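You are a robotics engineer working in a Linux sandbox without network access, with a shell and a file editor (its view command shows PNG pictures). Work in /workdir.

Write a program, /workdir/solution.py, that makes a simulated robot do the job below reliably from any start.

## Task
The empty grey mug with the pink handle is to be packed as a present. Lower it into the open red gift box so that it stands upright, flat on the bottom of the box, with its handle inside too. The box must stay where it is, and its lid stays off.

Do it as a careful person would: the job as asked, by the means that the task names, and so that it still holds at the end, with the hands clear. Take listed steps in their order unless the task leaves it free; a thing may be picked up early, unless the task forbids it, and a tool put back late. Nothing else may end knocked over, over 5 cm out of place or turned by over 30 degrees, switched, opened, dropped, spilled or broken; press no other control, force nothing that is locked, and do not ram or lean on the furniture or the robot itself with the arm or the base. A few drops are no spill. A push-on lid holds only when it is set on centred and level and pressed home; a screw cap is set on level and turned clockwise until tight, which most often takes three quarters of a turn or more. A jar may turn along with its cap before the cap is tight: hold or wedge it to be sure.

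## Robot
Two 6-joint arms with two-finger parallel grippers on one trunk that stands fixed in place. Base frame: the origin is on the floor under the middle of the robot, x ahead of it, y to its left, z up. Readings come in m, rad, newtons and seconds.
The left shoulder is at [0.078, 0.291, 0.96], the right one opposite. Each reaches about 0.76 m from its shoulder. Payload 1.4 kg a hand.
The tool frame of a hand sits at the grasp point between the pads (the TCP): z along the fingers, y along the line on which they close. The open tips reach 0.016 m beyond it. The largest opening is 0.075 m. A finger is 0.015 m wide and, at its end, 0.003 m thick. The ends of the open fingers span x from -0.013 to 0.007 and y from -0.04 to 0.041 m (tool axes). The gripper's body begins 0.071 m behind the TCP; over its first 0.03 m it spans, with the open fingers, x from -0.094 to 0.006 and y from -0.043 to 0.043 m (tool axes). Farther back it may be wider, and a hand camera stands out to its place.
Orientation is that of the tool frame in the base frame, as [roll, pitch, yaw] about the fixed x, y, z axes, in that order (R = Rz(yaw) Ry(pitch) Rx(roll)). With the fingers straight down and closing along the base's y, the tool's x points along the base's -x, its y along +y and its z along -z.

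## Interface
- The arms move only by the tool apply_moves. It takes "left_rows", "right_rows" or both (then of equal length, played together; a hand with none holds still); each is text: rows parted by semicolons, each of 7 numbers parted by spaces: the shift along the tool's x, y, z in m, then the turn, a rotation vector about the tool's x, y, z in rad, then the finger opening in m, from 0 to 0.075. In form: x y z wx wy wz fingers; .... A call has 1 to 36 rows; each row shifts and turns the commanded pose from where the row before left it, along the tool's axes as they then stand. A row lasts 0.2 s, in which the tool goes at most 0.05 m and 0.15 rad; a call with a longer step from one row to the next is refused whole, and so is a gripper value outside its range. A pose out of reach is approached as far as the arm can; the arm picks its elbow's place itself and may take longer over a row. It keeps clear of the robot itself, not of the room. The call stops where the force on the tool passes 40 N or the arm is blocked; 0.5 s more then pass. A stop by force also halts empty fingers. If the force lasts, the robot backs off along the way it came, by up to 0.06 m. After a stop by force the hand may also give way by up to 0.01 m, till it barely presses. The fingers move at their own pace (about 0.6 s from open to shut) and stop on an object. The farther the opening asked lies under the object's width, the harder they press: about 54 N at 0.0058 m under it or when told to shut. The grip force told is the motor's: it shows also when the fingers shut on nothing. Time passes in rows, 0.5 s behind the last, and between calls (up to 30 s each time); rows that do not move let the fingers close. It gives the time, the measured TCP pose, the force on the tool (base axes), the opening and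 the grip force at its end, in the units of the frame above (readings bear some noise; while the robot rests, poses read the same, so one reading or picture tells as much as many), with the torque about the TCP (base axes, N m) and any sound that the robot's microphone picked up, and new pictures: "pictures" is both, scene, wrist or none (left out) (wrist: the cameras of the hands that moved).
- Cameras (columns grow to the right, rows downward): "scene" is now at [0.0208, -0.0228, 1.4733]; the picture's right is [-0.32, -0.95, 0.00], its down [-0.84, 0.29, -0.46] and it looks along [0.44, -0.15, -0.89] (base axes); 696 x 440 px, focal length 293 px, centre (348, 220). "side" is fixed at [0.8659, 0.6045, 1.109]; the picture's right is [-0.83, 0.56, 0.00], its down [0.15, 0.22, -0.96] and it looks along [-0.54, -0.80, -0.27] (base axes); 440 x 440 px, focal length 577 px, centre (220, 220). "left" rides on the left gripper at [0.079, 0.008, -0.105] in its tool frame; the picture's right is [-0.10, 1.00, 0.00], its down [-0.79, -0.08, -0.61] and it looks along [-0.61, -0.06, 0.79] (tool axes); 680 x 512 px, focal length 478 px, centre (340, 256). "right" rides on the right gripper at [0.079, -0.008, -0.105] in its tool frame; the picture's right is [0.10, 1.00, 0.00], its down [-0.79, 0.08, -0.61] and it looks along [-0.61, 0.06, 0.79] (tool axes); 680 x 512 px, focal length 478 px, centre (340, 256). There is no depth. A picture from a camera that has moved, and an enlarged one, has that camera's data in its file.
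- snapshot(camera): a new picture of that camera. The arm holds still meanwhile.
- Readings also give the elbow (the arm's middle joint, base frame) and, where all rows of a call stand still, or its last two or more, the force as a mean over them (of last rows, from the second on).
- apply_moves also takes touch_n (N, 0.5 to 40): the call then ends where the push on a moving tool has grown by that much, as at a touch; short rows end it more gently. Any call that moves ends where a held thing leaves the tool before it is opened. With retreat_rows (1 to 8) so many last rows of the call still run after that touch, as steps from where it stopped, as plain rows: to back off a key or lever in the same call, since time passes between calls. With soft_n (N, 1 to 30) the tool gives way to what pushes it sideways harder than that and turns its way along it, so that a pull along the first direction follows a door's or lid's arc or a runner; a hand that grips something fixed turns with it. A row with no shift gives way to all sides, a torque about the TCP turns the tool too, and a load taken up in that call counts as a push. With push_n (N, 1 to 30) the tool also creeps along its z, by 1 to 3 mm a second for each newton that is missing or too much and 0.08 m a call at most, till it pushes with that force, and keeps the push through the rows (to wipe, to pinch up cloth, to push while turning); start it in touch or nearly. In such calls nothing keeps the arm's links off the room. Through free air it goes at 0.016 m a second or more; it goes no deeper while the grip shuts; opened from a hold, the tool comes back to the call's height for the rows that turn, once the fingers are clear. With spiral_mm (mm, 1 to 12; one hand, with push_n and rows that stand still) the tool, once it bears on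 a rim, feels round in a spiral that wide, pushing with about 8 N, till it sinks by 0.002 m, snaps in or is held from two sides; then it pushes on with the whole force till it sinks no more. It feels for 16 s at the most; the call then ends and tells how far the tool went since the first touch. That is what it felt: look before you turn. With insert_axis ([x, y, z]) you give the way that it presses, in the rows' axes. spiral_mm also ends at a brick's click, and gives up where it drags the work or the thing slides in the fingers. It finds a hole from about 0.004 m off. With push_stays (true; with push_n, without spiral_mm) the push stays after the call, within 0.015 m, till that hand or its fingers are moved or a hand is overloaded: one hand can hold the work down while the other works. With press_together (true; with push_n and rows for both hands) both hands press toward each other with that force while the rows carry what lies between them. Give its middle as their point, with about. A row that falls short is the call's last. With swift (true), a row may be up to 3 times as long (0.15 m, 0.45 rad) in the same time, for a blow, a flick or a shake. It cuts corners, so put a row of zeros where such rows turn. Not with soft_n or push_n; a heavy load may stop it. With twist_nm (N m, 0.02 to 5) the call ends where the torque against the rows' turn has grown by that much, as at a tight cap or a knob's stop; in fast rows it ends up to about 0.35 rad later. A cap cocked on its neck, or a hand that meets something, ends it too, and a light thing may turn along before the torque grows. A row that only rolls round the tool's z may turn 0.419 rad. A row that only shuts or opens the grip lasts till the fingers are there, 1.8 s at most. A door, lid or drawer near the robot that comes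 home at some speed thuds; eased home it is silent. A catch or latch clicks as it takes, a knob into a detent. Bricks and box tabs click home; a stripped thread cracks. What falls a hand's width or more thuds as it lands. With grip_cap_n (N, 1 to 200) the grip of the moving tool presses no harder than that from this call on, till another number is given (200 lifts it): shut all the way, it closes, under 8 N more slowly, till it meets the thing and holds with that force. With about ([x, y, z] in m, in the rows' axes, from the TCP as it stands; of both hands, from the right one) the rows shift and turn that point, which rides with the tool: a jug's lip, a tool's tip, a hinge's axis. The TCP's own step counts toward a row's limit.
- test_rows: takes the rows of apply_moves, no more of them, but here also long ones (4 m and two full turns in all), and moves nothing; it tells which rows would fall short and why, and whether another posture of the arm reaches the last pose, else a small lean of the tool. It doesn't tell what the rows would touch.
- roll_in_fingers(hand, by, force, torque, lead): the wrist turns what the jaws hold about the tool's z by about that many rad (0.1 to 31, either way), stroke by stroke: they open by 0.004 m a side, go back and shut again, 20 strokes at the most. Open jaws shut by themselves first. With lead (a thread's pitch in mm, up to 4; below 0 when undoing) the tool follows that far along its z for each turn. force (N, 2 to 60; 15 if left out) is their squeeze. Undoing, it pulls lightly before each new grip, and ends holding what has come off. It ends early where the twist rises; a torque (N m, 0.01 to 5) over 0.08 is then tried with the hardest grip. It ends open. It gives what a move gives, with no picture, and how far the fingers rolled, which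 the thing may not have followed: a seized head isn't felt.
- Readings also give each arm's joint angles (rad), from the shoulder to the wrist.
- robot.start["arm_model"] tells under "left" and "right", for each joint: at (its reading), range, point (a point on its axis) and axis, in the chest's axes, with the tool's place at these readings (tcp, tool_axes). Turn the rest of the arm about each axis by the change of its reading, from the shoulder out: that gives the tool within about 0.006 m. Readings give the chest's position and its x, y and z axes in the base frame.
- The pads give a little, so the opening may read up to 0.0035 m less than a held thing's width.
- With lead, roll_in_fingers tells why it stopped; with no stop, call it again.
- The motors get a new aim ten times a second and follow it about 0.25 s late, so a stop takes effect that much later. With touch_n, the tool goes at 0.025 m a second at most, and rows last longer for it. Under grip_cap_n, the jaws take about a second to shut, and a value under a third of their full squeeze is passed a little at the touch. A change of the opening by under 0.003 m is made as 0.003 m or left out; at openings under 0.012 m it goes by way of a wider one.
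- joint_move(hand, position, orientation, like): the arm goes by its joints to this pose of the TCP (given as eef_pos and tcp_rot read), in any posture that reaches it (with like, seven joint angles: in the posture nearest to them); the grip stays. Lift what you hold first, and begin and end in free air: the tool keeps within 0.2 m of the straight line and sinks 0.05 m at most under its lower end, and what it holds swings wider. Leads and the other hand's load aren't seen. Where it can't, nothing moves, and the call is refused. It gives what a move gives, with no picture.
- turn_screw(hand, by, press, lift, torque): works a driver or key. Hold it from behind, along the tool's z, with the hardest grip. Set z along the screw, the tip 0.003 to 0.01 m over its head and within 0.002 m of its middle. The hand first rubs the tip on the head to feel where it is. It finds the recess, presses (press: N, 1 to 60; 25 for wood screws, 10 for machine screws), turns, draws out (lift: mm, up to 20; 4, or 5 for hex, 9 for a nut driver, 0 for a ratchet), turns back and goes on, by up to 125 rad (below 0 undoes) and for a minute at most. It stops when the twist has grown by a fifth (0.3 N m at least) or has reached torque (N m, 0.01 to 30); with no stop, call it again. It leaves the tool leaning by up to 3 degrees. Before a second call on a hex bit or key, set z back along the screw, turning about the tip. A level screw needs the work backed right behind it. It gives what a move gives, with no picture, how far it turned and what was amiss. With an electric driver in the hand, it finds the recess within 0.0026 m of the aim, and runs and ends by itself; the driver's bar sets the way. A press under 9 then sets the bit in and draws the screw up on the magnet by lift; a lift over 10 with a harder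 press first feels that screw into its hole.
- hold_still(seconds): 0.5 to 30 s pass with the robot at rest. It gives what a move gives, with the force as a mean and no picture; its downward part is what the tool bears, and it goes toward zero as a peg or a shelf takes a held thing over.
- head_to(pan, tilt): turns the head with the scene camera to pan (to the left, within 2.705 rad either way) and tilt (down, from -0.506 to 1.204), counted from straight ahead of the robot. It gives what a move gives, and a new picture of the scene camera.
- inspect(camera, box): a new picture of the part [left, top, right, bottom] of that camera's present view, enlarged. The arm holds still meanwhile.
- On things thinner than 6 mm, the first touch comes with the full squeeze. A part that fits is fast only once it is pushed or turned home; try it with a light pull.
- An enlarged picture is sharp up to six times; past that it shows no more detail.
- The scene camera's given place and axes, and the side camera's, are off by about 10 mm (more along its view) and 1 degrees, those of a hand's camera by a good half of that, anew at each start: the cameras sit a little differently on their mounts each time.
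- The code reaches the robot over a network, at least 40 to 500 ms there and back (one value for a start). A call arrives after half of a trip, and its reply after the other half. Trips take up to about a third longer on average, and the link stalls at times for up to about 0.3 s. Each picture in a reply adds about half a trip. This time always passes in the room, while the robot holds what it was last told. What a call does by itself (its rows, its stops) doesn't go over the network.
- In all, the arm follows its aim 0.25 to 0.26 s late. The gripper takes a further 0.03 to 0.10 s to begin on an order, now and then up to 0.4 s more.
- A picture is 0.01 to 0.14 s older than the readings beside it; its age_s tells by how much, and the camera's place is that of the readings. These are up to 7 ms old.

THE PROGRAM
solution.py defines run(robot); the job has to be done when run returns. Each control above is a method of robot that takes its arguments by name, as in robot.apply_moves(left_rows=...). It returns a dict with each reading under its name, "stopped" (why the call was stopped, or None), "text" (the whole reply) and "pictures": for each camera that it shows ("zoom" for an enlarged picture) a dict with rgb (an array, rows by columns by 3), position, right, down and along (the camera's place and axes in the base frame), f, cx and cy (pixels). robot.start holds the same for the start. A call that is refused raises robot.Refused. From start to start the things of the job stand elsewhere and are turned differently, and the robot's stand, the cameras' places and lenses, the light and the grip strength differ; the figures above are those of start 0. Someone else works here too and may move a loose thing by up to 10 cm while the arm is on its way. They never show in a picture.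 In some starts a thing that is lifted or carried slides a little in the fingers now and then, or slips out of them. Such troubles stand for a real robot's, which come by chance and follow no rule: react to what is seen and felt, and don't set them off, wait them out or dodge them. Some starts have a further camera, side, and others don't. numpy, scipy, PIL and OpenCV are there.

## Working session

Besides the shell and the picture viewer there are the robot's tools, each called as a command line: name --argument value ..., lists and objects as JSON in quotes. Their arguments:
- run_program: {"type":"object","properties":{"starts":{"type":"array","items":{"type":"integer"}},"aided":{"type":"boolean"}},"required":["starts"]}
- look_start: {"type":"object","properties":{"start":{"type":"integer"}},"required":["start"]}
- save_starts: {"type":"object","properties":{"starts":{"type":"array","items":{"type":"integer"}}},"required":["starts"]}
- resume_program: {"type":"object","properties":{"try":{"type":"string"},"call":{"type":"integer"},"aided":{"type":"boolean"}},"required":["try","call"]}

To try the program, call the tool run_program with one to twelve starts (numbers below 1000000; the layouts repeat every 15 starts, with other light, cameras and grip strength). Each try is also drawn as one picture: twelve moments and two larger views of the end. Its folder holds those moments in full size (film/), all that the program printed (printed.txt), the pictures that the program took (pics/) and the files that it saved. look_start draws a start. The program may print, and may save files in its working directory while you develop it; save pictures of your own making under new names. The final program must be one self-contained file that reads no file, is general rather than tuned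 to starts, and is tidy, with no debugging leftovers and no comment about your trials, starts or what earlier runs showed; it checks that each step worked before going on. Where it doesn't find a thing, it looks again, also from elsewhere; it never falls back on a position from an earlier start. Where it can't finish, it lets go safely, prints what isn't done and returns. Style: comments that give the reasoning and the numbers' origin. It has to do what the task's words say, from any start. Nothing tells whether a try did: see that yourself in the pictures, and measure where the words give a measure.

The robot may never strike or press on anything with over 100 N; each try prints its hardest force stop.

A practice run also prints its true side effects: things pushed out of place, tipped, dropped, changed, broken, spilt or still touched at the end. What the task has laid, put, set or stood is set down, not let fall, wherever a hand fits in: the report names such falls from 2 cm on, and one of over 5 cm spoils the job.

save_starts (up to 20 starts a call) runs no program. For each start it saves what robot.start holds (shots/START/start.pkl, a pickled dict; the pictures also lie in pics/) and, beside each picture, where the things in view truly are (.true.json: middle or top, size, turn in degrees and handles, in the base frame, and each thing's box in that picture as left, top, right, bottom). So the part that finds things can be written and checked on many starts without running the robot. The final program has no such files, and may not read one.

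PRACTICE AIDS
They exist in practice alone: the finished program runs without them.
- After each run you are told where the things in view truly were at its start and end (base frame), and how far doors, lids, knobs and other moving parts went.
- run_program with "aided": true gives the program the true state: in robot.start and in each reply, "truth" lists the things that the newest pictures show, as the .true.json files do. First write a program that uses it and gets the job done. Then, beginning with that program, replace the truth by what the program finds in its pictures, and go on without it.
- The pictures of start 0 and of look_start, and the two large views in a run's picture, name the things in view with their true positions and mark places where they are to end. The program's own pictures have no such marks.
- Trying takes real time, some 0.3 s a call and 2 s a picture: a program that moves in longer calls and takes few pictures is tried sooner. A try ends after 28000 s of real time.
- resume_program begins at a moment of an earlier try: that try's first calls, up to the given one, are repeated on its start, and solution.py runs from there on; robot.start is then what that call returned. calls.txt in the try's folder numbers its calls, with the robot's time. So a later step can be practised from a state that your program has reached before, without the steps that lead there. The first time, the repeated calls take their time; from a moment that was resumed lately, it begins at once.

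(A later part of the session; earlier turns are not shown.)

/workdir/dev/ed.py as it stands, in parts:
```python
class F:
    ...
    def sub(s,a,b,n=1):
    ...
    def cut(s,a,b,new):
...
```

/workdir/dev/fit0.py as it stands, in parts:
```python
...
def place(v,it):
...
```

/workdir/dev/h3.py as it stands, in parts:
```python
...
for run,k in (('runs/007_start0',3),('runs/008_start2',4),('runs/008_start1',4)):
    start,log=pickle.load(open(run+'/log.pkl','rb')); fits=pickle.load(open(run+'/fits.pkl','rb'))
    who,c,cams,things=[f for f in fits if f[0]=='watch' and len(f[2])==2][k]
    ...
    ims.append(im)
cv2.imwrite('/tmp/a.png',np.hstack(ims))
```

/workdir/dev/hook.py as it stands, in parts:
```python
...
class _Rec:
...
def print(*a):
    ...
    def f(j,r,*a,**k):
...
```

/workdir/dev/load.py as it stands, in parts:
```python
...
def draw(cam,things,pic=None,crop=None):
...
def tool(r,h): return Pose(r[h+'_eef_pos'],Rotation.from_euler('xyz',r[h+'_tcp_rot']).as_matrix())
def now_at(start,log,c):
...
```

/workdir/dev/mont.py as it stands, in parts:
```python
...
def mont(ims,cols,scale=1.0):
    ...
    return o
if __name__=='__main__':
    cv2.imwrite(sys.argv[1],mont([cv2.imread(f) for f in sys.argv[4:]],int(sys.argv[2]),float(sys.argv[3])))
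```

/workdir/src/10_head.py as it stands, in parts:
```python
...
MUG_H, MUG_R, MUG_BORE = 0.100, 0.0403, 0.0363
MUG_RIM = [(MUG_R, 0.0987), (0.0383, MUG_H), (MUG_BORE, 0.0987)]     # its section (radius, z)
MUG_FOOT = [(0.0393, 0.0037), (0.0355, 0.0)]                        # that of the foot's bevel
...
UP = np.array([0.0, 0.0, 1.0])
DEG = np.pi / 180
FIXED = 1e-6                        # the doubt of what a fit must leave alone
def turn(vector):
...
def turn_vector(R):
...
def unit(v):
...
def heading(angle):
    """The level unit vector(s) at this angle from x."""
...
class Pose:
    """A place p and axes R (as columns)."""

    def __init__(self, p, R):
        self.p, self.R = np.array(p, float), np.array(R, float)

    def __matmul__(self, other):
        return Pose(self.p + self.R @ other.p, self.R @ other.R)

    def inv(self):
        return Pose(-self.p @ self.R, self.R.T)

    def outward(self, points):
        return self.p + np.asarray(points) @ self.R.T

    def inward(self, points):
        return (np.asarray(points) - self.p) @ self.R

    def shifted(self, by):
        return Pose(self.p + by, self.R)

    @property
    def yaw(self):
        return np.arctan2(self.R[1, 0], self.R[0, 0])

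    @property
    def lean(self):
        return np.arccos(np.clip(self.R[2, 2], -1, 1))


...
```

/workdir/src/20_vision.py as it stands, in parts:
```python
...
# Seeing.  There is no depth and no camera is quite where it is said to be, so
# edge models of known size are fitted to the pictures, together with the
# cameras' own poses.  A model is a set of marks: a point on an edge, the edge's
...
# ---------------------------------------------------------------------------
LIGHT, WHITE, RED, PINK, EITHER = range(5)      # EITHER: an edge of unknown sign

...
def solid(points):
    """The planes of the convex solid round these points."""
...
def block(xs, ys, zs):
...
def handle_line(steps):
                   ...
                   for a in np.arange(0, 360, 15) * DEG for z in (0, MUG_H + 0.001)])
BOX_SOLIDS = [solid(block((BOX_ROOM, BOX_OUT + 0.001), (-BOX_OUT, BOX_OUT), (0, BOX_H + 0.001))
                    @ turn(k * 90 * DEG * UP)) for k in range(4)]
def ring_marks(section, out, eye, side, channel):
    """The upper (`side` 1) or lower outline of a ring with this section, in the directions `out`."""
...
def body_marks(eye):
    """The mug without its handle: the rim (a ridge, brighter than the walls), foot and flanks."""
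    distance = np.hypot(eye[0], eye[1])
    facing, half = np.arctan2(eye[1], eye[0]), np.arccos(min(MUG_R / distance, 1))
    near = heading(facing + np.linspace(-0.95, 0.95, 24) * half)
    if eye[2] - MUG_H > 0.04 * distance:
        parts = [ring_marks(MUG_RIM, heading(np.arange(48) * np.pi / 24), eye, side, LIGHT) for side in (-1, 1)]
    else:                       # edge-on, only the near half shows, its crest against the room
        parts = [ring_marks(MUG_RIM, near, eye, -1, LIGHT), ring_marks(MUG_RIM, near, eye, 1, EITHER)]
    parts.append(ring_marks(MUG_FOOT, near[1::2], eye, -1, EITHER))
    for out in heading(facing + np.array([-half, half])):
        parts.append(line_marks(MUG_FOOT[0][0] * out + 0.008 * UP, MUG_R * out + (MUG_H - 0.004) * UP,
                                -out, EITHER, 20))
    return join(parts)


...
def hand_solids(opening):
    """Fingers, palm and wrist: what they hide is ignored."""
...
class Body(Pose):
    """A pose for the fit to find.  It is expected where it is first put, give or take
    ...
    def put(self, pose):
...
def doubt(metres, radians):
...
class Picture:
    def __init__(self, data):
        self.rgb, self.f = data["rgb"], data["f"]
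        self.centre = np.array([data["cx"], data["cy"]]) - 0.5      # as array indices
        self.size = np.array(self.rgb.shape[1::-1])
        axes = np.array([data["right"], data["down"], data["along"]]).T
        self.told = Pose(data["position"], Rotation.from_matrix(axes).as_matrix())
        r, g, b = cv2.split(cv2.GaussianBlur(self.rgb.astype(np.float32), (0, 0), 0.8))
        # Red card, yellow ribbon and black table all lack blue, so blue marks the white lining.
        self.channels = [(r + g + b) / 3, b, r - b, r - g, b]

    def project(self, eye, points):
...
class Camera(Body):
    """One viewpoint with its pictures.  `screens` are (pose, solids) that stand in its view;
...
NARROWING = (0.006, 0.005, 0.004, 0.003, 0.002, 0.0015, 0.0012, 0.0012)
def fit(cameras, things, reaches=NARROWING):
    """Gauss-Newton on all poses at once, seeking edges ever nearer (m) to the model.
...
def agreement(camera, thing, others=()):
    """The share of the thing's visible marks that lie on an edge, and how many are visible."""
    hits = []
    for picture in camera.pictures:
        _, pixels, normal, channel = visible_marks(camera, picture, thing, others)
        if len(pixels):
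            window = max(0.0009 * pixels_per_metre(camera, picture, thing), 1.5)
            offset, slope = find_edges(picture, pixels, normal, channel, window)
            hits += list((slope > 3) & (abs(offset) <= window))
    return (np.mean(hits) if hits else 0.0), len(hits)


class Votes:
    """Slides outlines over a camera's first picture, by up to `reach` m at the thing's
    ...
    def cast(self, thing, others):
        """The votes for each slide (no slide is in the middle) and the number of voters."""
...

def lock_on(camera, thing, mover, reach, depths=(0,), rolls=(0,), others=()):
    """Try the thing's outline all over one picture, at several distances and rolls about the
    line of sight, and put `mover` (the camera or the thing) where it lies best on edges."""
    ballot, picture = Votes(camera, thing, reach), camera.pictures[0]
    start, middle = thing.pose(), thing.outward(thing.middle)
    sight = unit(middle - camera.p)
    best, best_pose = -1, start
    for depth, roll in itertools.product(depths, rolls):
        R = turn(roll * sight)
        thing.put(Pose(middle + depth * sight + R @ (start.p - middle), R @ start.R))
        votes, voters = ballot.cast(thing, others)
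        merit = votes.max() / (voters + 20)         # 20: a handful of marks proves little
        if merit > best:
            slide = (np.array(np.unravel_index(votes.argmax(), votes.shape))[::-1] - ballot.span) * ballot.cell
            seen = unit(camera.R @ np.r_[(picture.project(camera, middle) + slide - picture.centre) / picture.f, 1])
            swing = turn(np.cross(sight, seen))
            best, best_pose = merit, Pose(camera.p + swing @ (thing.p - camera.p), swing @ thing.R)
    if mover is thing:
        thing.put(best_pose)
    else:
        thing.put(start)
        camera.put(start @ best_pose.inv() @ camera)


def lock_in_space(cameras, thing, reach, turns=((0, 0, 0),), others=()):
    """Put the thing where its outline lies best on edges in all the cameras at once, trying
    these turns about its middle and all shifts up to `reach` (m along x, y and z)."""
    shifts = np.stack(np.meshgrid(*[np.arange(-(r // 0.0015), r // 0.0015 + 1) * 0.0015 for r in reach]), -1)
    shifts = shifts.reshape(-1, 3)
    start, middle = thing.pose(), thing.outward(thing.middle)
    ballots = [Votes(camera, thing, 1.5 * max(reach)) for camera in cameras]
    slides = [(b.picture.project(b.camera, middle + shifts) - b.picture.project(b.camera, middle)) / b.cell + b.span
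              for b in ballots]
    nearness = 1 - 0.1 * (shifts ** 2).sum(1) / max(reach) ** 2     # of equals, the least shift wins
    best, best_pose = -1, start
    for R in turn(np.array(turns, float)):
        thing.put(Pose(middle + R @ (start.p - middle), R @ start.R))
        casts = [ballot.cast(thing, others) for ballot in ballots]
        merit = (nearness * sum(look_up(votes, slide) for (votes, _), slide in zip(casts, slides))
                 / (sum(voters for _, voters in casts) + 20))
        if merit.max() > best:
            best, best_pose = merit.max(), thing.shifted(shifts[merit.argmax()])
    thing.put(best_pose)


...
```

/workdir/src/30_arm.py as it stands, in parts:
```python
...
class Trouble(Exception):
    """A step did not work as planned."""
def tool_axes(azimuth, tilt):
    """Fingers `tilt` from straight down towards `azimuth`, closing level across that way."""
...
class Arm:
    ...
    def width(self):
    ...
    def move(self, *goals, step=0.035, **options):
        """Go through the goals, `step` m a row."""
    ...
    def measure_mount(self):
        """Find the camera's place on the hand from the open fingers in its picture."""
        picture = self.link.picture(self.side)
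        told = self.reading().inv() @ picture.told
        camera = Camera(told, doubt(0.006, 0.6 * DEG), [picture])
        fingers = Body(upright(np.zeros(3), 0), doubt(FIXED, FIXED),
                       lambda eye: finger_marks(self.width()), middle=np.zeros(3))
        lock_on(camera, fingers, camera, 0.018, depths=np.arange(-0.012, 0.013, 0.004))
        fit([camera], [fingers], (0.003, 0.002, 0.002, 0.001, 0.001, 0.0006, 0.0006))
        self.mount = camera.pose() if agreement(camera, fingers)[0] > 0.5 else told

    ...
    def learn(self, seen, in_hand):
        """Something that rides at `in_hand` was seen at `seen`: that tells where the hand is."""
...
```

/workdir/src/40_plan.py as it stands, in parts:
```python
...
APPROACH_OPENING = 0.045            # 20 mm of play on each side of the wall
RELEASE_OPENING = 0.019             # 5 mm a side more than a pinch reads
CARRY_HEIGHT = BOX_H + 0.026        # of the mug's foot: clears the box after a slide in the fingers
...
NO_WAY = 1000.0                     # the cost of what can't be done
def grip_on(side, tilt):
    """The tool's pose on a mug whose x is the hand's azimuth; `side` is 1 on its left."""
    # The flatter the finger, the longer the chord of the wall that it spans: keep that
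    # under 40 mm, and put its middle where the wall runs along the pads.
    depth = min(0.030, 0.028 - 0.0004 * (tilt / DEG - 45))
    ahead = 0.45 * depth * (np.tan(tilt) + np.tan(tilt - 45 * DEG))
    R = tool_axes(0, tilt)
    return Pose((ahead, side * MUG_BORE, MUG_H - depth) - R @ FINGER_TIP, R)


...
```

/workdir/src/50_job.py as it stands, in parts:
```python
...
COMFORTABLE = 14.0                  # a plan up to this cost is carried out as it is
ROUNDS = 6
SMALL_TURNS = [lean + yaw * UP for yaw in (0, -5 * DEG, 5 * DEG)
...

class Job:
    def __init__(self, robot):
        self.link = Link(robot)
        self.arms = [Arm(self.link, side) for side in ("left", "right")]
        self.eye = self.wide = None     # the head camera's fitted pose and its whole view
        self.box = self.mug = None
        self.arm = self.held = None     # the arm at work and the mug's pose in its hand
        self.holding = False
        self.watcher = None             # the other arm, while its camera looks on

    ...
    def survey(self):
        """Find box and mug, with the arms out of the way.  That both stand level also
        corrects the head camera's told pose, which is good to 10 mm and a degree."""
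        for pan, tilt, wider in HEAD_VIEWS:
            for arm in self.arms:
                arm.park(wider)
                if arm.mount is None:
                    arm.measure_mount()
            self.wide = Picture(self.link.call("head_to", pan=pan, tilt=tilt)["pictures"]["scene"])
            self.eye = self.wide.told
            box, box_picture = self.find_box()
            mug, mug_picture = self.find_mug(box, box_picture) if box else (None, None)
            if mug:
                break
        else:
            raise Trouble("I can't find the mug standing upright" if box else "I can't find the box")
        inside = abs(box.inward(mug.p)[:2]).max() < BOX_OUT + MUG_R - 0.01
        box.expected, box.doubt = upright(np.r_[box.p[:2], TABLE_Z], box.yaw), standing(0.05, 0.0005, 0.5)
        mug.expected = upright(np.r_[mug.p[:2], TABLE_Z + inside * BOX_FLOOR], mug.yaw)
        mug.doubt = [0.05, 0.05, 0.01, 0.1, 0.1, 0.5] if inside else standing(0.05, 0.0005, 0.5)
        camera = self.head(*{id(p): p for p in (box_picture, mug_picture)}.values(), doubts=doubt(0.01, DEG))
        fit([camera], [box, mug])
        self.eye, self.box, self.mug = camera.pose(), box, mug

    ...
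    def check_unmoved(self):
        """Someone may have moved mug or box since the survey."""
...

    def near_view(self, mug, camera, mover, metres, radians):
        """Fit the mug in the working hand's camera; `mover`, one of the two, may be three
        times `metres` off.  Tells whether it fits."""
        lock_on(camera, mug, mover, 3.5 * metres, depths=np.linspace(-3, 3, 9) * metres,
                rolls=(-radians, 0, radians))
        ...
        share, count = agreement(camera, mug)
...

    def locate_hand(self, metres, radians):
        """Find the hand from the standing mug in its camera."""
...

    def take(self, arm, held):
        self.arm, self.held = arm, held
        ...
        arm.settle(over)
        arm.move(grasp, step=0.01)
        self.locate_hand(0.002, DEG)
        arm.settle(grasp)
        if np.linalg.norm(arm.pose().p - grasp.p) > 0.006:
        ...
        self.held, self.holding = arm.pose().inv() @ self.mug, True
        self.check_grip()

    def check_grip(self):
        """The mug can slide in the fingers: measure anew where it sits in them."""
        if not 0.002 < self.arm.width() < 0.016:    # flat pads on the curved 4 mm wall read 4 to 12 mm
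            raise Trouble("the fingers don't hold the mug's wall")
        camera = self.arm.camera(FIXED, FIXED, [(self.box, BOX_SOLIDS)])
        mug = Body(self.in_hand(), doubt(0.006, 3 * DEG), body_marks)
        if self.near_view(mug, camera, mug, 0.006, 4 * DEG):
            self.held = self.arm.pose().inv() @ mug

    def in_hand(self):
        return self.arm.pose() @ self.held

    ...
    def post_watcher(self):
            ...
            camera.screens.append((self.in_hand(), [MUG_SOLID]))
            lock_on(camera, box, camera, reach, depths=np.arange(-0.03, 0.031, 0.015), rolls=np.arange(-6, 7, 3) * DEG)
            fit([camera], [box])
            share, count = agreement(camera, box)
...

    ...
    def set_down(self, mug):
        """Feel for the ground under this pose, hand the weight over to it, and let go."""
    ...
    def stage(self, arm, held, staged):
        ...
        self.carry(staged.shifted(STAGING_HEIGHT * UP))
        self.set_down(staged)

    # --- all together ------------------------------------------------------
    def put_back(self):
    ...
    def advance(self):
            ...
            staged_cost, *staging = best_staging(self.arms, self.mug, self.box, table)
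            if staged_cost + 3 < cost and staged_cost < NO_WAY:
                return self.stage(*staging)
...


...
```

```bash
cd /workdir && cat dev/tr.py; python3 - <<'EOF'
import pickle
st,log=pickle.load(open('runs/009_start1/log.pkl','rb'))
for c in (171,172,173,174,175,176,177):
    n,k,r=log[c-1]; print(c,n,str(k)[:200]); print('   ',r.get('clock'),r.get('left_eef_pos'),r.get('left_grip_width'),r.get('left_wrist_force'),r.get('left_finger_force'))
print(log[175][2]['text'])
EOF
```

```text
exec(open('dev/load.py').read())
start,log=pickle.load(open(sys.argv[1]+'/log.pkl','rb')); a,b=int(sys.argv[2]),int(sys.argv[3]); h=sys.argv[4]
for c in range(a,b+1):
    n,k,r=log[c-1]; N=now_at(start,log,c)
    t=[(t['name'][-3:],t['centre'],t['yaw'],t['tilt'],t['foot_top_z'][0]) for t in r.get('truth',[]) if t['name'] in('mug','gift box') and 'centre' in t]
    print(c,n,k.get('camera',''),len(k.get(h+'_rows','').split(';')),'t%.1f'%N['clock'],N[h+'_eef_pos'],N[h+'_wrist_force'],N[h+'_grip_width'],t)
171 apply_moves {'left_rows': '-0.00362 -0.00036 -0.00218 0.00026 -0.00819 0.00677 0.04500'}
    221.3 [0.6225, 0.1056, 0.8382] 0.0451 [-11.1, 4.6, -1.1] 0.1
172 apply_moves {'left_rows': '0 0 0 0 0 0 0.0000; 0 0 0 0 0 0 0.0000; 0 0 0 0 0 0 0.0000'}
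    222.9 [0.623, 0.1041, 0.8396] 0.007 [-2.9, 1.1, -0.1] 57.4
173 snapshot {'camera': 'left'}
    None None None None None
174 apply_moves {'left_rows': '-0.00609 0.00002 -0.00506 -0.00070 -0.01061 0.00079 0.00000; -0.00614 0.00003 -0.00499 -0.00070 -0.01061 0.00079 0.00000; -0.00619 0.00004 -0.00493 -0.00070 -0.01061 0.00079 0.00000; -0
    224.8 [0.6245, 0.1055, 0.8619] 0.0065 [13.9, -4.1, -3.5] 48.7
175 snapshot {'camera': 'left'}
    None None None None None
176 apply_moves {'left_rows': '0.00370 -0.00005 -0.00286 -0.02665 0.00463 -0.04009 0.00000; 0.00371 0.00017 -0.00284 -0.02665 0.00463 -0.04009 0.00000; 0.00371 0.00040 -0.00282 -0.02665 0.00463 -0.04009 0.00000; 0.00
    226.9 [0.5937, 0.1194, 0.8571] 0.0057 [13.6, -5.3, -3.3] 56.8
177 snapshot {'camera': 'left'}
    None None None None None
clock: 226.9
left_eef_pos: [0.5937, 0.1194, 0.8571]
left_tcp_rot: [-3.119, 0.607, 3.067]
left_wrist_force: [13.6, -5.3, -3.3]
left_torque: [0.09, 0.06, -0.12]
left_grip_width: 0.0057
left_finger_force: 56.8
left_joint angles: [0.349, 0.846, 0.0, 1.183, 0.515, 1.703, 0.225]
left_elbow: [0.265, 0.2259, 1.1349]
right_eef_pos: [0.2246, -0.469, 0.966]
right_tcp_rot: [-3.007, -0.033, 1.869]
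right_wrist_force: [-2.2, 2.7, -0.8]
right_torque: [-0.01, -0.05, -0.03]
right_grip_width: 0.0745
right_finger_force: 0.1
right_joint angles: [-0.808, 0.094, 0.0, 1.794, 1.342, 1.676, 0.466]
right_elbow: [0.0912, -0.3321, 1.2229]
left joints allow a turn about the tool's z of: [2.269, -1.745]
chest position: [0.0, -0.0, 0.9601]
chest axes: [[1.0, 0.0, -0.0001], [0.0, 1.0, 0.0], [0.0001, 0.0, 1.0]]
head pan, tilt: [-0.099, 0.869]
```

```bash
cd /workdir && cp -r src dev/src_v2 && cat > dev/r3.py <<'EOF'
# offline replay of wrist-camera fits from old logs
exec(open('dev/load.py').read())
def cases(d):
    start,log=pickle.load(open(d+'/log.pkl','rb')); fits=pickle.load(open(d+'/fits.pkl','rb')); mounts={}; box=None; out=[]
    for i,(who,c,cams,things) in enumerate(fits):
        n,k,r=log[c-1]
        if who=='measure_mount': mounts[k['camera']]=Pose(*cams[0][:2])
        if who=='survey': box=Pose(*things[0][:2])
        if who in('locate_hand','check_grip'):
            h=k['camera']; w=now_at(start,log,c)[h+'_grip_width']
            out.append(dict(tag='%s:%d'%(d[5:],i+1),who=who,data=r['pictures'][h],cam=Pose(*cams[0][2:4]),doubt=cams[0][4],mug=Pose(*things[0][3:5]),box=box,mount=mounts[h],w=w,old=(Pose(*cams[0][:2]),Pose(*things[0][:2]))))
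    return out
def build(c):
    cam=Camera(c['cam'],c['doubt'],[Picture(c['data'])],[(c['box'],BOX_SOLIDS)],own=(c['mount'].inv(),hand_solids(c['w'])))
    return cam
if __name__=='__main__':
    ims=[]
    for d in sys.argv[1:]:
        for c in cases(d):
            cam=build(c)
            if c['who']=='locate_hand':
                if c['doubt'][0]>0.01: continue
                mug=Body(c['mug'],doubt(FIXED,FIXED),body_marks); ok=Job.near_view(None,mug,cam,cam,c['doubt'][0],c['doubt'][3]); d_=cam.p-c['cam'].p; rot=turn_vector(cam.R@c['cam'].R.T)
            else:
                mug=Body(c['mug'],doubt(0.006,3*DEG),body_marks); ok=Job.near_view(None,mug,cam,mug,0.006,4*DEG); d_=mug.p-c['mug'].p; rot=turn_vector(mug.R@c['mug'].R.T)
            e=mug.inward(cam.p); a=agreement(cam,mug)
            print('%-16s %s %.0f ok%d %.2f/%3d above %5.1f'%(c['tag'],c['who'][:3],c['doubt'][0]*1e3,ok,*a,(e[2]-MUG_H)*1e3),np.round(d_*1e3,1),np.round(rot/DEG,1))
            if a[0]<0.8:
                im=draw(cam,[mug]); cv2.putText(im,c['tag']+' %.2f'%a[0],(10,490),0,0.9,(0,255,255),2); ims.append(im[:])
    for i,im in enumerate(ims[:12]): cv2.imwrite('/tmp/c%02d.png'%i,im)
    if ims: mont('/tmp/a.png',3,0.75,['/tmp/c%02d.png'%i for i in range(min(len(ims),12))])
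EOF
cat dev/mont.py | head -20
python3 - <<'EOF'
import sys; sys.path.insert(0,'dev')
from ed import F
with F('src/20_vision.py') as f:
    f.cut('    if eye[2] - MUG_H > 0.04 * distance:','    parts.append(ring_marks(MUG_FOOT','''    slope = (eye[2] - MUG_H) / distance
    if slope > 0.12:
        parts = [ring_marks(MUG_RIM, heading(np.arange(48) * np.pi / 24), eye, side, LIGHT) for side in (-1, 1)]
    else:                       # edge-on, only its crest against the room is sure to show
        far = heading(facing + np.pi + np.linspace(-0.95, 0.95, 24) * (np.pi - half))
        parts = [ring_marks(MUG_RIM, far if slope > 0 else near, eye, 1, EITHER)]
''')
EOF
sed -n 60,85p src/20_vision.py; cat dev/ed.py
```

```text
import sys,cv2,numpy as np
# usage: mont.py out cols scale files...
def mont(ims,cols,scale=1.0):
    ims=[cv2.resize(i,None,fx=scale,fy=scale,interpolation=cv2.INTER_AREA if scale<1 else cv2.INTER_CUBIC) for i in ims]
    h=max(i.shape[0] for i in ims);w=max(i.shape[1] for i in ims)
    rows=-(-len(ims)//cols); o=np.zeros((rows*h,cols*w,3),np.uint8)
    for k,i in enumerate(ims): o[k//cols*h:k//cols*h+i.shape[0],k%cols*w:k%cols*w+i.shape[1]]=i
    return o
if __name__=='__main__':
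    cv2.imwrite(sys.argv[1],mont([cv2.imread(f) for f in sys.argv[4:]],int(sys.argv[2]),float(sys.argv[3])))
def body_marks(eye):
    """The mug without its handle: the rim (a ridge, brighter than the walls), foot and flanks."""
    distance = np.hypot(eye[0], eye[1])
    facing, half = np.arctan2(eye[1], eye[0]), np.arccos(min(MUG_R / distance, 1))
    near = heading(facing + np.linspace(-0.95, 0.95, 24) * half)
    slope = (eye[2] - MUG_H) / distance
    if slope > 0.12:
        parts = [ring_marks(MUG_RIM, heading(np.arange(48) * np.pi / 24), eye, side, LIGHT) for side in (-1, 1)]
    else:                       # edge-on, only its crest against the room is sure to show
        far = heading(facing + np.pi + np.linspace(-0.95, 0.95, 24) * (np.pi - half))
        parts = [ring_marks(MUG_RIM, far if slope > 0 else near, eye, 1, EITHER)]
    parts.append(ring_marks(MUG_FOOT, near[1::2], eye, -1, EITHER))
    for out in heading(facing + np.array([-half, half])):
        parts.append(line_marks(MUG_FOOT[0][0] * out + 0.008 * UP, MUG_R * out + (MUG_H - 0.004) * UP,
                                -out, EITHER, 20))
    return join(parts)


def handle_marks(eye):
    middle, along = handle_line(np.linspace(0.4, 5.6, 18))
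    across = unit(np.cross(along, eye - middle))
    marks = join([(middle + side * HANDLE_TUBE * across, along, -side * across, np.full(len(middle), PINK))
                  for side in (-1, 1)])
    free = ~blocked(MUG_SOLID, marks[0], eye)
    return [column[free] for column in marks]

class F:
    def __init__(s,p): s.p='/workdir/'+p; s.s=open(s.p).read()
    def sub(s,a,b,n=1):
        assert a in s.s,a
        s.s=s.s.replace(a,b) if n==0 else s.s.replace(a,b,n); return s
    def cut(s,a,b,new):
        i=s.s.index(a); j=s.s.index(b,i) if b else len(s.s); s.s=s.s[:i]+new+s.s[j:]; return s
    def __enter__(s): return s
    def __exit__(s,t,*a):
        if t is None: open(s.p,'w').write(s.s)
```

```bash
cd /workdir && python3 - <<'EOF'
import sys; sys.path.insert(0,'dev')
from ed import F
with F('dev/r3.py') as f:
    f.cut("    for i,im in enumerate(ims[:12])",None,"    if ims: cv2.imwrite('/tmp/a.png',mont(ims[:12],3,0.75))\n")
EOF
python3 dev/r3.py runs/009_start{1,4,10,14} | awk '{print}' | cut -c1-110
```

```text
009_start1:8     loc 4 ok1 0.85/110 above  39.3 [-1.7 -0.1 -1. ] [-0.1 -0.1 -0.3]
009_start1:9     loc 2 ok1 0.93/ 40 above   5.2 [-0.4  0.1 -0.8] [ 0.3  0.2 -0. ]
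009_start1:15    loc 4 ok1 0.93/109 above  27.6 [-1.6 -1.2  0.2] [-0.   0.  -0.6]
009_start1:16    loc 2 ok1 1.00/ 37 above  -8.4 [0.2 0.4 0.4] [-0.1 -0.3  0.2]
009_start1:22    loc 4 ok1 0.91/107 above  27.3 [-1.2 -1.5 -0.5] [-0.1 -0.  -0.6]
009_start1:23    loc 2 ok1 1.00/ 36 above  -8.6 [0.2 0.6 0. ] [-0.1 -0.1  0.3]
009_start1:24    che 0 ok1 0.91/ 34 above  -7.6 [ 7.7 -2.3 -0.8] [-0.5 -1.1 -0. ]
009_start1:25    che 0 ok1 1.00/ 34 above  -8.0 [ 1.3  0.6 -0.3] [ 0.5 -0.6 -0. ]
009_start1:31    loc 4 ok1 0.89/113 above  30.6 [-1.  -1.2 -0.5] [-0.1 -0.1 -0.5]
009_start1:32    loc 2 ok1 0.89/ 37 above  -0.4 [0.  0.1 0.1] [ 0.1 -0.1  0.1]
009_start1:33    che 0 ok1 0.92/ 38 above  -6.8 [ 1.6  1.7 -0.4] [ 0.2 -0.9 -0. ]
009_start1:34    che 0 ok1 0.95/ 42 above  -4.1 [ 1.   1.7 -2.2] [ 1.5 -0.6  0. ]
009_start1:35    che 0 ok1 0.82/ 44 above  -1.6 [ 4.5 -3.8 -1.2] [-0.2 -2.3 -0. ]
009_start1:41    loc 4 ok1 1.00/ 96 above  31.3 [-6.9  0.8 -3.3] [ 0.  -0.1  1.5]
009_start1:42    loc 2 ok1 0.91/ 34 above   1.8 [-1.4 -0.4  0.2] [0.9 0.5 0.3]
009_start1:43    che 0 ok1 0.86/ 44 above  -5.7 [ 0.5  1.  -0.9] [ 0.3 -0.   0. ]
009_start1:44    che 0 ok1 0.95/ 44 above  -4.6 [-1.7  0.5 -1.3] [0.2 1.2 0. ]
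009_start1:45    che 0 ok1 0.95/ 43 above  -5.0 [-0.3  0.3 -0.4] [0.3 0.5 0. ]
009_start1:49    che 0 ok1 0.93/ 41 above  -2.7 [ 4.   0.9 -2.5] [ 2.  0. -0.]
009_start1:51    che 0 ok1 0.95/ 39 above  -1.7 [2.3 1.9 0.4] [ 2.1 -1.4 -0. ]
009_start1:52    che 0 ok1 0.98/ 41 above  -4.7 [-1.   1.4 -0.9] [ 1.6  0.7 -0. ]
009_start1:53    che 0 ok1 0.88/ 40 above  -2.8 [-0.4  2.4 -0.2] [ 1.7  1.  -0.1]
009_start1:54    che 0 ok1 0.97/ 37 above   4.4 [2.8 4.4 1.4] [ 3.6 -2.4  0. ]
009_start1:60    loc 4 ok1 0.94/109 above  55.2 [ 0.4  1.6 -1.5] [-0.3 -0.1  0.5]
009_start1:61    loc 2 ok1 0.88/104 above  21.8 [-0.2  0.5  0. ] [-0.1  0.1  0.1]
009_start1:62    che 0 ok1 0.77/ 86 above  19.9 [ 4.3 -2.4  1.7] [-0.8 -1.7  0. ]
009_start1:63    che 0 ok0 0.60/ 85 above  19.5 [15.4 -1.2  3.9] [ 1.6 -3.1  0.1]
009_start1:64    che 0 ok1 0.88/ 98 above  31.4 [  2.2   0.4 -15. ] [ 1.3  1.2 -0.1]
009_start4:8     loc 4 ok1 0.95/108 above  45.5 [-2.3 -4.  -0.2] [-0.   0.1 -1.4]
009_start4:9     loc 2 ok1 1.00/ 33 above  13.3 [ 0.  -0.1  0.4] [-0. -0. -0.]
009_start4:10    che 0 ok1 0.97/ 39 above   5.1 [ 5.  -1.   0.3] [-0.  -0.1 -0. ]
009_start4:11    che 0 ok1 0.97/ 36 above   8.1 [ 1.7  1.5 -1. ] [ 1.  -1.3 -0. ]
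009_start4:12    che 0 ok1 1.00/ 36 above   7.3 [-0.2  0.1 -0. ] [0.  0.1 0. ]
009_start4:18    loc 4 ok1 0.91/110 above  21.2 [-2.2  1.7 -0.4] [-0.   0.   0.9]
009_start4:19    loc 2 ok1 0.86/ 51 above -11.4 [-0.7  0.3 -0.7] [ 0.7 -0.5  0.4]
009_start4:25    loc 4 ok1 0.87/110 above  21.0 [-2.1  1.7 -0.1] [-0.  -0.   0.9]
009_start4:26    loc 2 ok1 0.89/ 53 above -15.0 [-0.5  0.7 -0.1] [ 0.2 -0.4  0.5]
009_start4:32    loc 4 ok1 0.89/110 above  20.5 [-2.2  1.7 -0.4] [-0.1  0.   0.9]
009_start4:33    loc 2 ok1 0.74/ 53 above -14.1 [-2.3 -1.1 -0.7] [0.1 0.  0.7]
009_start4:39    loc 4 ok1 0.89/110 above  21.5 [-1.7  2.   0.1] [-0.  -0.1  0.9]
009_start4:40    loc 2 ok1 0.86/ 51 above -11.2 [-0.6  1.3  1.2] [ 0.  -0.2  0.7]
009_start4:46    loc 4 ok1 0.85/110 above  18.3 [-2.4  1.4 -0.6] [-0.  -0.1  0.9]
009_start4:47    loc 2 ok1 0.73/ 52 above -12.6 [-1.2  0.7 -0.4] [ 0.1 -0.   0.8]
009_start10:8    loc 4 ok1 0.95/112 above  26.9 [-1.9 -2.  -0.3] [-0.1  0.  -0.8]
009_start10:9    loc 2 ok1 0.95/ 55 above  -7.7 [-0.1  0.1  0.5] [ 0.  -0.1  0. ]
009_start10:10   che 0 ok1 0.90/ 52 above  -6.4 [9.3 0.2 0.4] [-0.7 -2.7 -0. ]
009_start10:11   che 0 ok1 0.94/ 52 above  -3.2 [ 3.8 -0.3 -2. ] [ 0.3 -1.4  0. ]
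009_start10:12   che 0 ok1 0.98/ 52 above  -4.6 [ 0.2  0.1 -1.4] [0.2 0.1 0. ]
009_start10:18   loc 4 ok1 0.88/113 above  35.0 [-0.8  0.1 -0.3] [-0.1  0.  -0.2]
009_start10:19   loc 2 ok1 0.96/ 49 above   0.4 [-1.1  0.7 -0.8] [-0.3 -0.7 -0.1]
009_start10:20   che 0 ok1 1.00/ 54 above  -1.5 [ 4.4 -2.7 -1.3] [-0.3 -0.6 -0. ]
009_start10:21   che 0 ok1 0.98/ 52 above  -1.3 [ 0.8  0.7 -2. ] [ 0.5 -0.4 -0. ]
009_start10:22   che 0 ok1 0.90/ 52 above  -1.9 [-0.  -0.2  0.3] [-0.4 -0.4 -0. ]
009_start10:28   loc 4 ok1 0.89/ 38 above   2.4 [-1.2 -1.4 -2.5] [1.4 0.9 0.1]
009_start10:29   loc 2 ok1 0.82/ 50 above -28.9 [-4.1 -7.3  0.4] [-0.5 -0.7 -0.2]
009_start10:35   loc 4 ok1 0.87/ 38 above  -0.2 [-1.  -0.1 -3.4] [2.1 0.7 0.3]
009_start10:36   loc 2 ok1 0.94/ 48 above -34.0 [ 0.9  2.4 -1.3] [ 0.4 -1.   0.2]
009_start10:42   loc 4 ok1 0.87/ 38 above  -0.4 [-0.8 -0.7 -3.4] [2.1 0.4 0.1]
009_start10:43   loc 2 ok1 0.92/ 52 above -33.2 [-0.3 -0.5 -0.4] [ 0.1 -0.6  0. ]
009_start10:49   loc 4 ok1 0.72/ 40 above   0.0 [-0.9 -0.8  1.8] [-0.1  1.3  0.1]
009_start10:50   loc 2 ok1 0.94/ 53 above -34.2 [ 0.1 -0.2 -0.2] [ 0.1 -0.2 -0.1]
009_start14:8    loc 4 ok1 0.94/ 88 above  24.6 [-2.6  1.   0.1] [ 0.2 -0.4  0.6]
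009_start14:9    loc 2 ok1 1.00/ 34 above -14.4 [-0.1  0.3 -2.5] [-0.3  0.5  0.2]
009_start14:15   loc 4 ok1 1.00/ 39 above   6.6 [-2.3 -1.2 -0.6] [-0.1 -0.2 -0.7]
009_start14:21   loc 4 ok1 1.00/ 40 above   4.7 [-2.1 -0.7 -0.8] [-0.2 -0.3 -0.5]
009_start14:27   loc 4 ok1 1.00/ 39 above   7.8 [-2.1 -1.2 -0.5] [-0.1 -0.1 -0.7]
009_start14:28   loc 2 ok1 0.94/ 54 above -27.8 [-1.   0.7 -1.1] [-0.2 -0.5  0. ]
009_start14:34   loc 4 ok1 0.97/ 39 above   7.7 [-1.7 -1.5 -0.2] [-0.1 -0.1 -0.7]
009_start14:40   loc 4 ok1 1.00/ 39 above   6.2 [-1.8 -0.9 -0.5] [-0.1 -0.1 -0.5]
```

```bash
cd /workdir && python3 - <<'EOF'
import sys; sys.path.insert(0,'dev')
from ed import F
with F('src/20_vision.py') as f:
    f.sub('LIGHT, WHITE, RED, PINK, EITHER = range(5)      # EITHER: an edge of unknown sign',
          'LIGHT, WHITE, RED, PINK, EITHER, SHEEN = range(6)   # EITHER: of unknown sign; SHEEN: light, if it shows')
    f.sub('self.channels = [(r + g + b) / 3, b, r - b, r - g, b]','light = (r + g + b) / 3\n        self.channels = [light, b, r - b, r - g, b, light]')
    f.cut('    slope = (eye[2] - MUG_H) / distance','    parts.append(ring_marks(MUG_FOOT','''    slope = (eye[2] - MUG_H) / distance
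    if slope > 0.12:
        parts = [ring_marks(MUG_RIM, heading(np.arange(48) * np.pi / 24), eye, side, LIGHT) for side in (-1, 1)]
    else:                       # edge-on, only its crest against the room is sure to show
        far = heading(facing + np.pi + np.linspace(-0.95, 0.95, 24) * (np.pi - half))
        parts = [ring_marks(MUG_RIM, far if slope > 0 else near, eye, 1, EITHER),
                 ring_marks(MUG_RIM, near, eye, -1, SHEEN)]
        if slope > 0.03:
            parts.append(ring_marks(MUG_RIM, near, eye, 1, SHEEN))
''')
    f.sub('''            hits += list((slope > 3) & (abs(offset) <= window))''','''            hits += list(((slope > 3) & (abs(offset) <= window))[channel != SHEEN])''')
    f.sub('''BOX_SOLIDS = [''','''HANDLE_SOLID = solid((handle_line(np.arange(7))[0][:, None] + block((0, 0.008), (-0.011, 0.011), (-0.007, 0.007)))
                     .reshape(-1, 3))
BOX_SOLIDS = [''')
    f.cut('def lock_on(','    if mover is thing:','''def lock_on(camera, thing, mover, reach, poses=None, others=()):
    """Slide the outlines that the thing has in these poses over one picture, and put `mover`
    (the camera or the thing) where they lie best on edges."""
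    ballot, picture = Votes(camera, thing, reach), camera.pictures[0]
    start = thing.pose()
    best, best_pose = -1, start
    for pose in poses or [start]:
        thing.put(pose)
        votes, voters = ballot.cast(thing, others)
        merit = votes.max() / (voters + 20)         # 20: a handful of marks proves little
        if merit > best:
            middle = thing.outward(thing.middle)
            slide = (np.array(np.unravel_index(votes.argmax(), votes.shape))[::-1] - ballot.span) * ballot.cell
            seen = unit(camera.R @ np.r_[(picture.project(camera, middle) + slide - picture.centre) / picture.f, 1])
            swing = turn(np.cross(unit(middle - camera.p), seen))
            best, best_pose = merit, Pose(camera.p + swing @ (thing.p - camera.p), swing @ thing.R)
''')
    f.sub('def lock_on(','''def along_sight(camera, thing, depths, rolls=(0,)):
    """The thing's poses at these changes of its distance and rolls about the line of sight."""
    middle = thing.outward(thing.middle)
    sight = unit(middle - camera.p)
    return [thing.turned(roll * sight, middle).shifted(depth * sight) for depth in depths for roll in rolls]


def lock_on(''')
    f.sub('''    for R in turn(np.array(turns, float)):
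        thing.put(Pose(middle + R @ (start.p - middle), R @ start.R))''','''    for vector in turns:
        thing.put(start.turned(vector, middle))''')
with F('src/10_head.py') as f:
    f.sub('''    @property
    def yaw(self):''','''    def turned(self, vector, about):
        R = turn(vector)
        return Pose(about + R @ (self.p - about), R @ self.R)

    @property
    def yaw(self):''')
with F('src/30_arm.py') as f:
    f.sub('depths=np.arange(-0.012, 0.013, 0.004))','along_sight(camera, fingers, np.arange(-0.012, 0.013, 0.004)))')
with F('src/40_plan.py') as f:
    f.cut('    # The flatter the finger','    R = tool_axes(0, tilt)','''    # As deep as the palm lets it go, which matters when the mug slides.  The pad then spans a
    # chord of the wall, and pushes the mug unless that chord's middle is abreast of its axis.
    depth = np.interp(tilt / DEG, (36, 52, 68), (0.036, 0.027, 0.019))
    ahead = (depth * np.tan(tilt) - 0.015 * np.cos(tilt)) / 2
''')
    f.sub('RELEASE_OPENING = 0.019             # 5 mm a side more than a pinch reads','RELEASE_OPENING = 0.020             # 5 mm a side more than a pinch reads')
with F('src/50_job.py') as f:
    f.sub('depths=np.arange(-0.03, 0.031, 0.015), rolls=np.arange(-6, 7, 3) * DEG)','\n                    along_sight(camera, box, np.arange(-0.03, 0.031, 0.015), np.arange(-6, 7, 3) * DEG))')
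    f.sub('lock_on(camera, box, camera, reach, \n','lock_on(camera, box, camera, reach,\n')
    f.cut('    def near_view(','    def take(','''    def hand_view(self, mug, metres, radians):
        return self.arm.camera(metres, radians, [(self.box, BOX_SOLIDS), (mug.pose(), [HANDLE_SOLID])])

    def locate_hand(self, metres, radians):
        """Find the hand, which may be three times `metres` off, from the standing mug in its camera."""
        mug = Body(self.mug, doubt(FIXED, FIXED), body_marks)
        camera = self.hand_view(mug, metres, radians)
        if not find_camera(camera, mug, metres, radians):
            raise Trouble("the hand's camera doesn't find the mug where it was")
        self.arm.learn(camera.pose(), self.arm.mount)

''')
    f.sub('''        arm.move(grasp, step=0.01)
        self.locate_hand(0.002, DEG)
''','''        arm.move(grasp, step=0.01)
''')
    f.sub('''        self.check_grip()

    def check_grip''','''        if not self.check_grip():
            self.check_unmoved()

    def check_grip''')
    f.cut('    def check_grip(','    def in_hand(','''    def check_grip(self):
        """The mug can slide in the fingers: see whether it has, and where it sits in them now."""
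        if not 0.002 < self.arm.width() < 0.018:    # flat pads on the curved 4 mm wall read 4 to 14 mm
            raise Trouble("the fingers don't hold the mug's wall")
        mug = Body(self.in_hand(), doubt(0.006, 3 * DEG), body_marks)
        found = find_in_hand(self.hand_view(mug, FIXED, FIXED), mug, self.arm.pose())
        if found:
            self.held = self.arm.pose().inv() @ mug
        return found

''')
    f.sub('''class Job:''','''def fits_close_up(camera, mug, least=0.72):
    share, count = agreement(camera, mug)
    return share > least and count > 20


def find_camera(camera, mug, metres, radians):
    """Put a hand's camera where it sees the mug as its picture shows it, if there is such a place."""
    poses = along_sight(camera, mug, np.linspace(-3, 3, 9) * metres, (-radians, 0, radians))
    lock_on(camera, mug, camera, 3.5 * metres, poses)
    fit([camera], [mug], [min(reach, metres) for reach in NARROWING])
    return fits_close_up(camera, mug)


def find_in_hand(camera, mug, tool):
    """Put the held mug where the hand's camera sees it, if it does.  Between the pads it can
    only sink, shift along them and swing about their normal."""
    if fits_close_up(camera, mug, 0.85):
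        return True
    normal = tool.R[:, 1]
    ahead = np.cross(normal, UP)
    poses = [mug.turned(swing * normal, tool.p).shifted(on * ahead - sink * UP)
             for swing in np.arange(-8, 9, 4) * DEG for on in np.arange(-0.004, 0.013, 0.004)
             for sink in np.arange(0, 0.02, 0.003)]
    lock_on(camera, mug, mug, 0.003, poses)
    fit([camera], [mug], NARROWING[3:])
    return fits_close_up(camera, mug)


class Job:''')
    f.sub('ROUNDS = 6','ROUNDS = 10')
    f.sub("        self.holding = False\n        self.watcher","        self.holding, self.stagings = False, 0\n        self.watcher")
    f.sub('''        self.set_down(staged)
''','''        self.set_down(staged)
        self.stagings += 1
''')
    f.sub('if staged_cost + 3 < cost and staged_cost < NO_WAY:','if staged_cost + 3 + 8 * self.stagings < min(cost, NO_WAY):     # each move must pay better')
with F('dev/r3.py') as f:
    f.sub("[(c['box'],BOX_SOLIDS)]","[(c['box'],BOX_SOLIDS),(c['mug'],[HANDLE_SOLID])]")
    f.sub("ok=Job.near_view(None,mug,cam,cam,c['doubt'][0],c['doubt'][3])","ok=find_camera(cam,mug,c['doubt'][0],c['doubt'][3])")
    f.sub("ok=Job.near_view(None,mug,cam,mug,0.006,4*DEG)","ok=find_in_hand(cam,mug,c['cam']@c['mount'].inv())")
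    f.sub("if c['doubt'][0]>0.01: continue","if c['doubt'][0]>0.01 or c['doubt'][0]<0.003: continue")
EOF
python3 - <<'EOF'
exec(open('/workdir/dev/load.py').read())
R=tool_axes(0,40*DEG); print(np.cross(R[:,1],UP))
EOF
time python3 dev/r3.py runs/009_start{1,4,6,10,14} | cut -c1-110
```

```text
[1. 0. 0.]
009_start1:8     loc 4 ok1 0.85/110 above  39.3 [-1.7 -0.1 -1. ] [-0.1 -0.1 -0.3]
009_start1:15    loc 4 ok1 0.93/109 above  27.6 [-1.6 -1.2  0.2] [-0.   0.  -0.6]
009_start1:22    loc 4 ok1 0.91/107 above  27.3 [-1.2 -1.5 -0.5] [-0.1 -0.  -0.6]
009_start1:24    che 0 ok1 0.94/ 32 above  -8.6 [ 4.6 -1.7  0.2] [-0.6 -1.1  0. ]
009_start1:25    che 0 ok1 1.00/ 34 above  -7.3 [1.6 0.3 0. ] [ 0.2 -0.9 -0. ]
009_start1:31    loc 4 ok1 0.89/113 above  30.6 [-1.  -1.2 -0.5] [-0.1 -0.1 -0.5]
009_start1:33    che 0 ok1 0.90/ 40 above  -6.4 [2.2 1.1 1.4] [-0.5 -1.6 -0. ]
009_start1:34    che 0 ok1 0.93/ 43 above  -6.8 [ 0.2  1.5 -1.5] [1.4 0.4 0. ]
009_start1:35    che 0 ok0 0.67/ 45 above  -8.0 [ 1.9 -3.  -2.1] [1.6 1.4 0. ]
009_start1:41    loc 4 ok1 1.00/ 96 above  31.3 [-6.9  0.8 -3.3] [ 0.  -0.1  1.5]
009_start1:43    che 0 ok1 0.91/ 43 above  -5.0 [ 1.   1.2 -0.7] [ 0.5 -0.4  0. ]
009_start1:44    che 0 ok1 0.96/ 45 above  -4.2 [-1.4  0.6 -1.1] [0.4 0.9 0. ]
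009_start1:45    che 0 ok1 0.96/ 45 above  -4.2 [0. 0. 0.] [0. 0. 0.]
009_start1:49    che 0 ok1 0.88/ 41 above  -4.9 [ 3.  -0.1 -2.3] [1.  1.2 0. ]
009_start1:51    che 0 ok1 0.90/ 42 above  -3.0 [0. 0. 0.] [0. 0. 0.]
009_start1:52    che 0 ok1 0.88/ 41 above  -3.2 [0. 0. 0.] [0. 0. 0.]
009_start1:53    che 0 ok1 0.88/ 42 above  -3.3 [0. 0. 0.] [0. 0. 0.]
009_start1:54    che 0 ok1 0.88/ 42 above  -3.3 [0. 0. 0.] [0. 0. 0.]
009_start1:60    loc 4 ok1 0.94/109 above  55.2 [ 0.4  1.6 -1.5] [-0.3 -0.1  0.5]
009_start1:62    che 0 ok1 0.77/ 86 above  19.9 [ 4.3 -2.4  1.7] [-0.9 -1.7  0. ]
009_start1:63    che 0 ok1 0.75/ 93 above  38.5 [  2.6   5.1 -11.1] [ 0.2 -5.2 -0. ]
009_start1:64    che 0 ok1 0.88/ 98 above  31.4 [  2.2   0.4 -15. ] [ 1.3  1.2 -0. ]
009_start4:8     loc 4 ok1 0.95/108 above  45.5 [-2.3 -4.  -0.2] [-0.   0.1 -1.4]
009_start4:10    che 0 ok1 0.96/ 28 above   5.2 [0. 0. 0.] [0. 0. 0.]
009_start4:11    che 0 ok1 0.85/ 34 above   5.9 [0. 0. 0.] [0. 0. 0.]
009_start4:12    che 0 ok1 1.00/ 35 above   7.4 [0. 0. 0.] [0. 0. 0.]
009_start4:18    loc 4 ok1 0.93/105 above  21.2 [-2.2  1.6 -0.4] [-0.   0.   0.9]
009_start4:25    loc 4 ok1 0.90/105 above  21.0 [-2.1  1.7 -0.1] [-0.  -0.   0.9]
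009_start4:32    loc 4 ok1 0.91/105 above  20.6 [-2.3  1.7 -0.4] [-0.1  0.   0.9]
009_start4:39    loc 4 ok1 0.91/105 above  21.5 [-1.7  2.   0.1] [-0.  -0.1  0.9]
009_start4:46    loc 4 ok1 0.88/104 above  18.3 [-2.4  1.4 -0.6] [-0.  -0.1  0.9]
009_start6:8     loc 4 ok1 0.85/111 above  61.7 [-2.7 -0.9 -2.4] [-0.1 -0.2 -0.6]
009_start6:10    che 0 ok1 0.85/ 95 above  21.0 [ 2.4 -2.2  0.4] [-0.3 -0.   0. ]
009_start6:11    che 0 ok1 0.89/ 95 above  21.1 [0. 0. 0.] [0. 0. 0.]
009_start6:12    che 0 ok1 0.83/ 93 above  20.9 [-0. -0. -0.] [ 0.  0. -0.]
009_start6:18    loc 4 ok1 0.94/108 above  44.6 [-0.7 -2.5 -0.4] [-0.1  0.1 -0.2]
009_start6:20    che 0 ok1 0.97/ 32 above  -2.9 [ 2.3 -2.1 -1.3] [-2.6  0.7  0. ]
009_start6:21    che 0 ok1 0.93/ 30 above   2.5 [0. 0. 0.] [0. 0. 0.]
009_start6:22    che 0 ok1 0.96/ 26 above   9.8 [ 1.1 -3.   0.2] [ 0.2 -3.4 -0.1]
009_start6:26    che 0 ok1 0.96/ 28 above  10.8 [0. 0. 0.] [0. 0. 0.]
009_start6:28    che 0 ok1 1.00/ 28 above  10.9 [0. 0. 0.] [0. 0. 0.]
009_start6:30    che 0 ok1 0.96/ 28 above  11.0 [0. 0. 0.] [ 0.  0. -0.]
009_start6:32    che 0 ok1 0.96/ 27 above  12.9 [0. 0. 0.] [0. 0. 0.]
009_start10:8    loc 4 ok1 0.95/112 above  26.9 [-1.9 -2.  -0.3] [-0.1  0.  -0.8]
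009_start10:10   che 0 ok1 0.82/ 51 above  -9.3 [ 7.8 -0.   1. ] [-1.  -1.6 -0. ]
009_start10:11   che 0 ok1 0.90/ 51 above  -5.4 [ 2.7 -0.5 -1.1] [ 0.1 -0.8  0. ]
009_start10:12   che 0 ok1 1.00/ 51 above  -5.5 [0. 0. 0.] [0. 0. 0.]
009_start10:18   loc 4 ok1 0.88/113 above  35.0 [-0.8  0.1 -0.3] [-0.1  0.  -0.2]
009_start10:20   che 0 ok1 0.94/ 53 above  -3.3 [ 3.9 -2.6 -0.2] [-0.2 -0.4 -0. ]
009_start10:21   che 0 ok1 1.00/ 52 above  -3.1 [ 0.4  0.9 -0.7] [ 0.6 -0.2 -0. ]
009_start10:22   che 0 ok1 0.88/ 52 above  -2.9 [0. 0. 0.] [0. 0. 0.]
009_start10:28   loc 4 ok1 1.00/ 32 above   0.8 [ 2.3  7.1 -4.1] [1.8 1.  0.6]
009_start10:35   loc 4 ok1 0.97/ 32 above   1.7 [-1.2 -0.2 -1.5] [0.5 0.2 0.3]
009_start10:42   loc 4 ok1 0.91/ 32 above   1.7 [-0.1  2.  -1.3] [ 0.7 -0.1  0.3]
009_start10:49   loc 4 ok1 1.00/ 33 above  -1.9 [-1.2 -0.8 -0.2] [-0.1 -0.   0.2]
009_start14:8    loc 4 ok1 0.94/ 88 above  24.6 [-2.6  1.   0.1] [ 0.2 -0.4  0.6]
009_start14:15   loc 4 ok1 0.93/ 40 above   8.2 [-1.8 -1.1  1. ] [-0.3  1.2 -0.6]
009_start14:21   loc 4 ok1 0.82/ 38 above   1.4 [10.3 -4.3 -4.2] [-1.2 -1.1  0.4]
009_start14:27   loc 4 ok1 0.97/ 39 above   7.7 [-1.7 -1.3 -0.5] [-0.2 -0.  -0.6]
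009_start14:34   loc 4 ok1 0.85/ 40 above   8.3 [-5.9  1.9  0.3] [-0.2  0.1 -0.4]
009_start14:40   loc 4 ok1 0.86/ 36 above   4.3 [10.1 -4.4 -2.4] [-0.9 -0.3  0.4]
real	0m7.575s
user	0m7.499s
sys	0m0.208s
```

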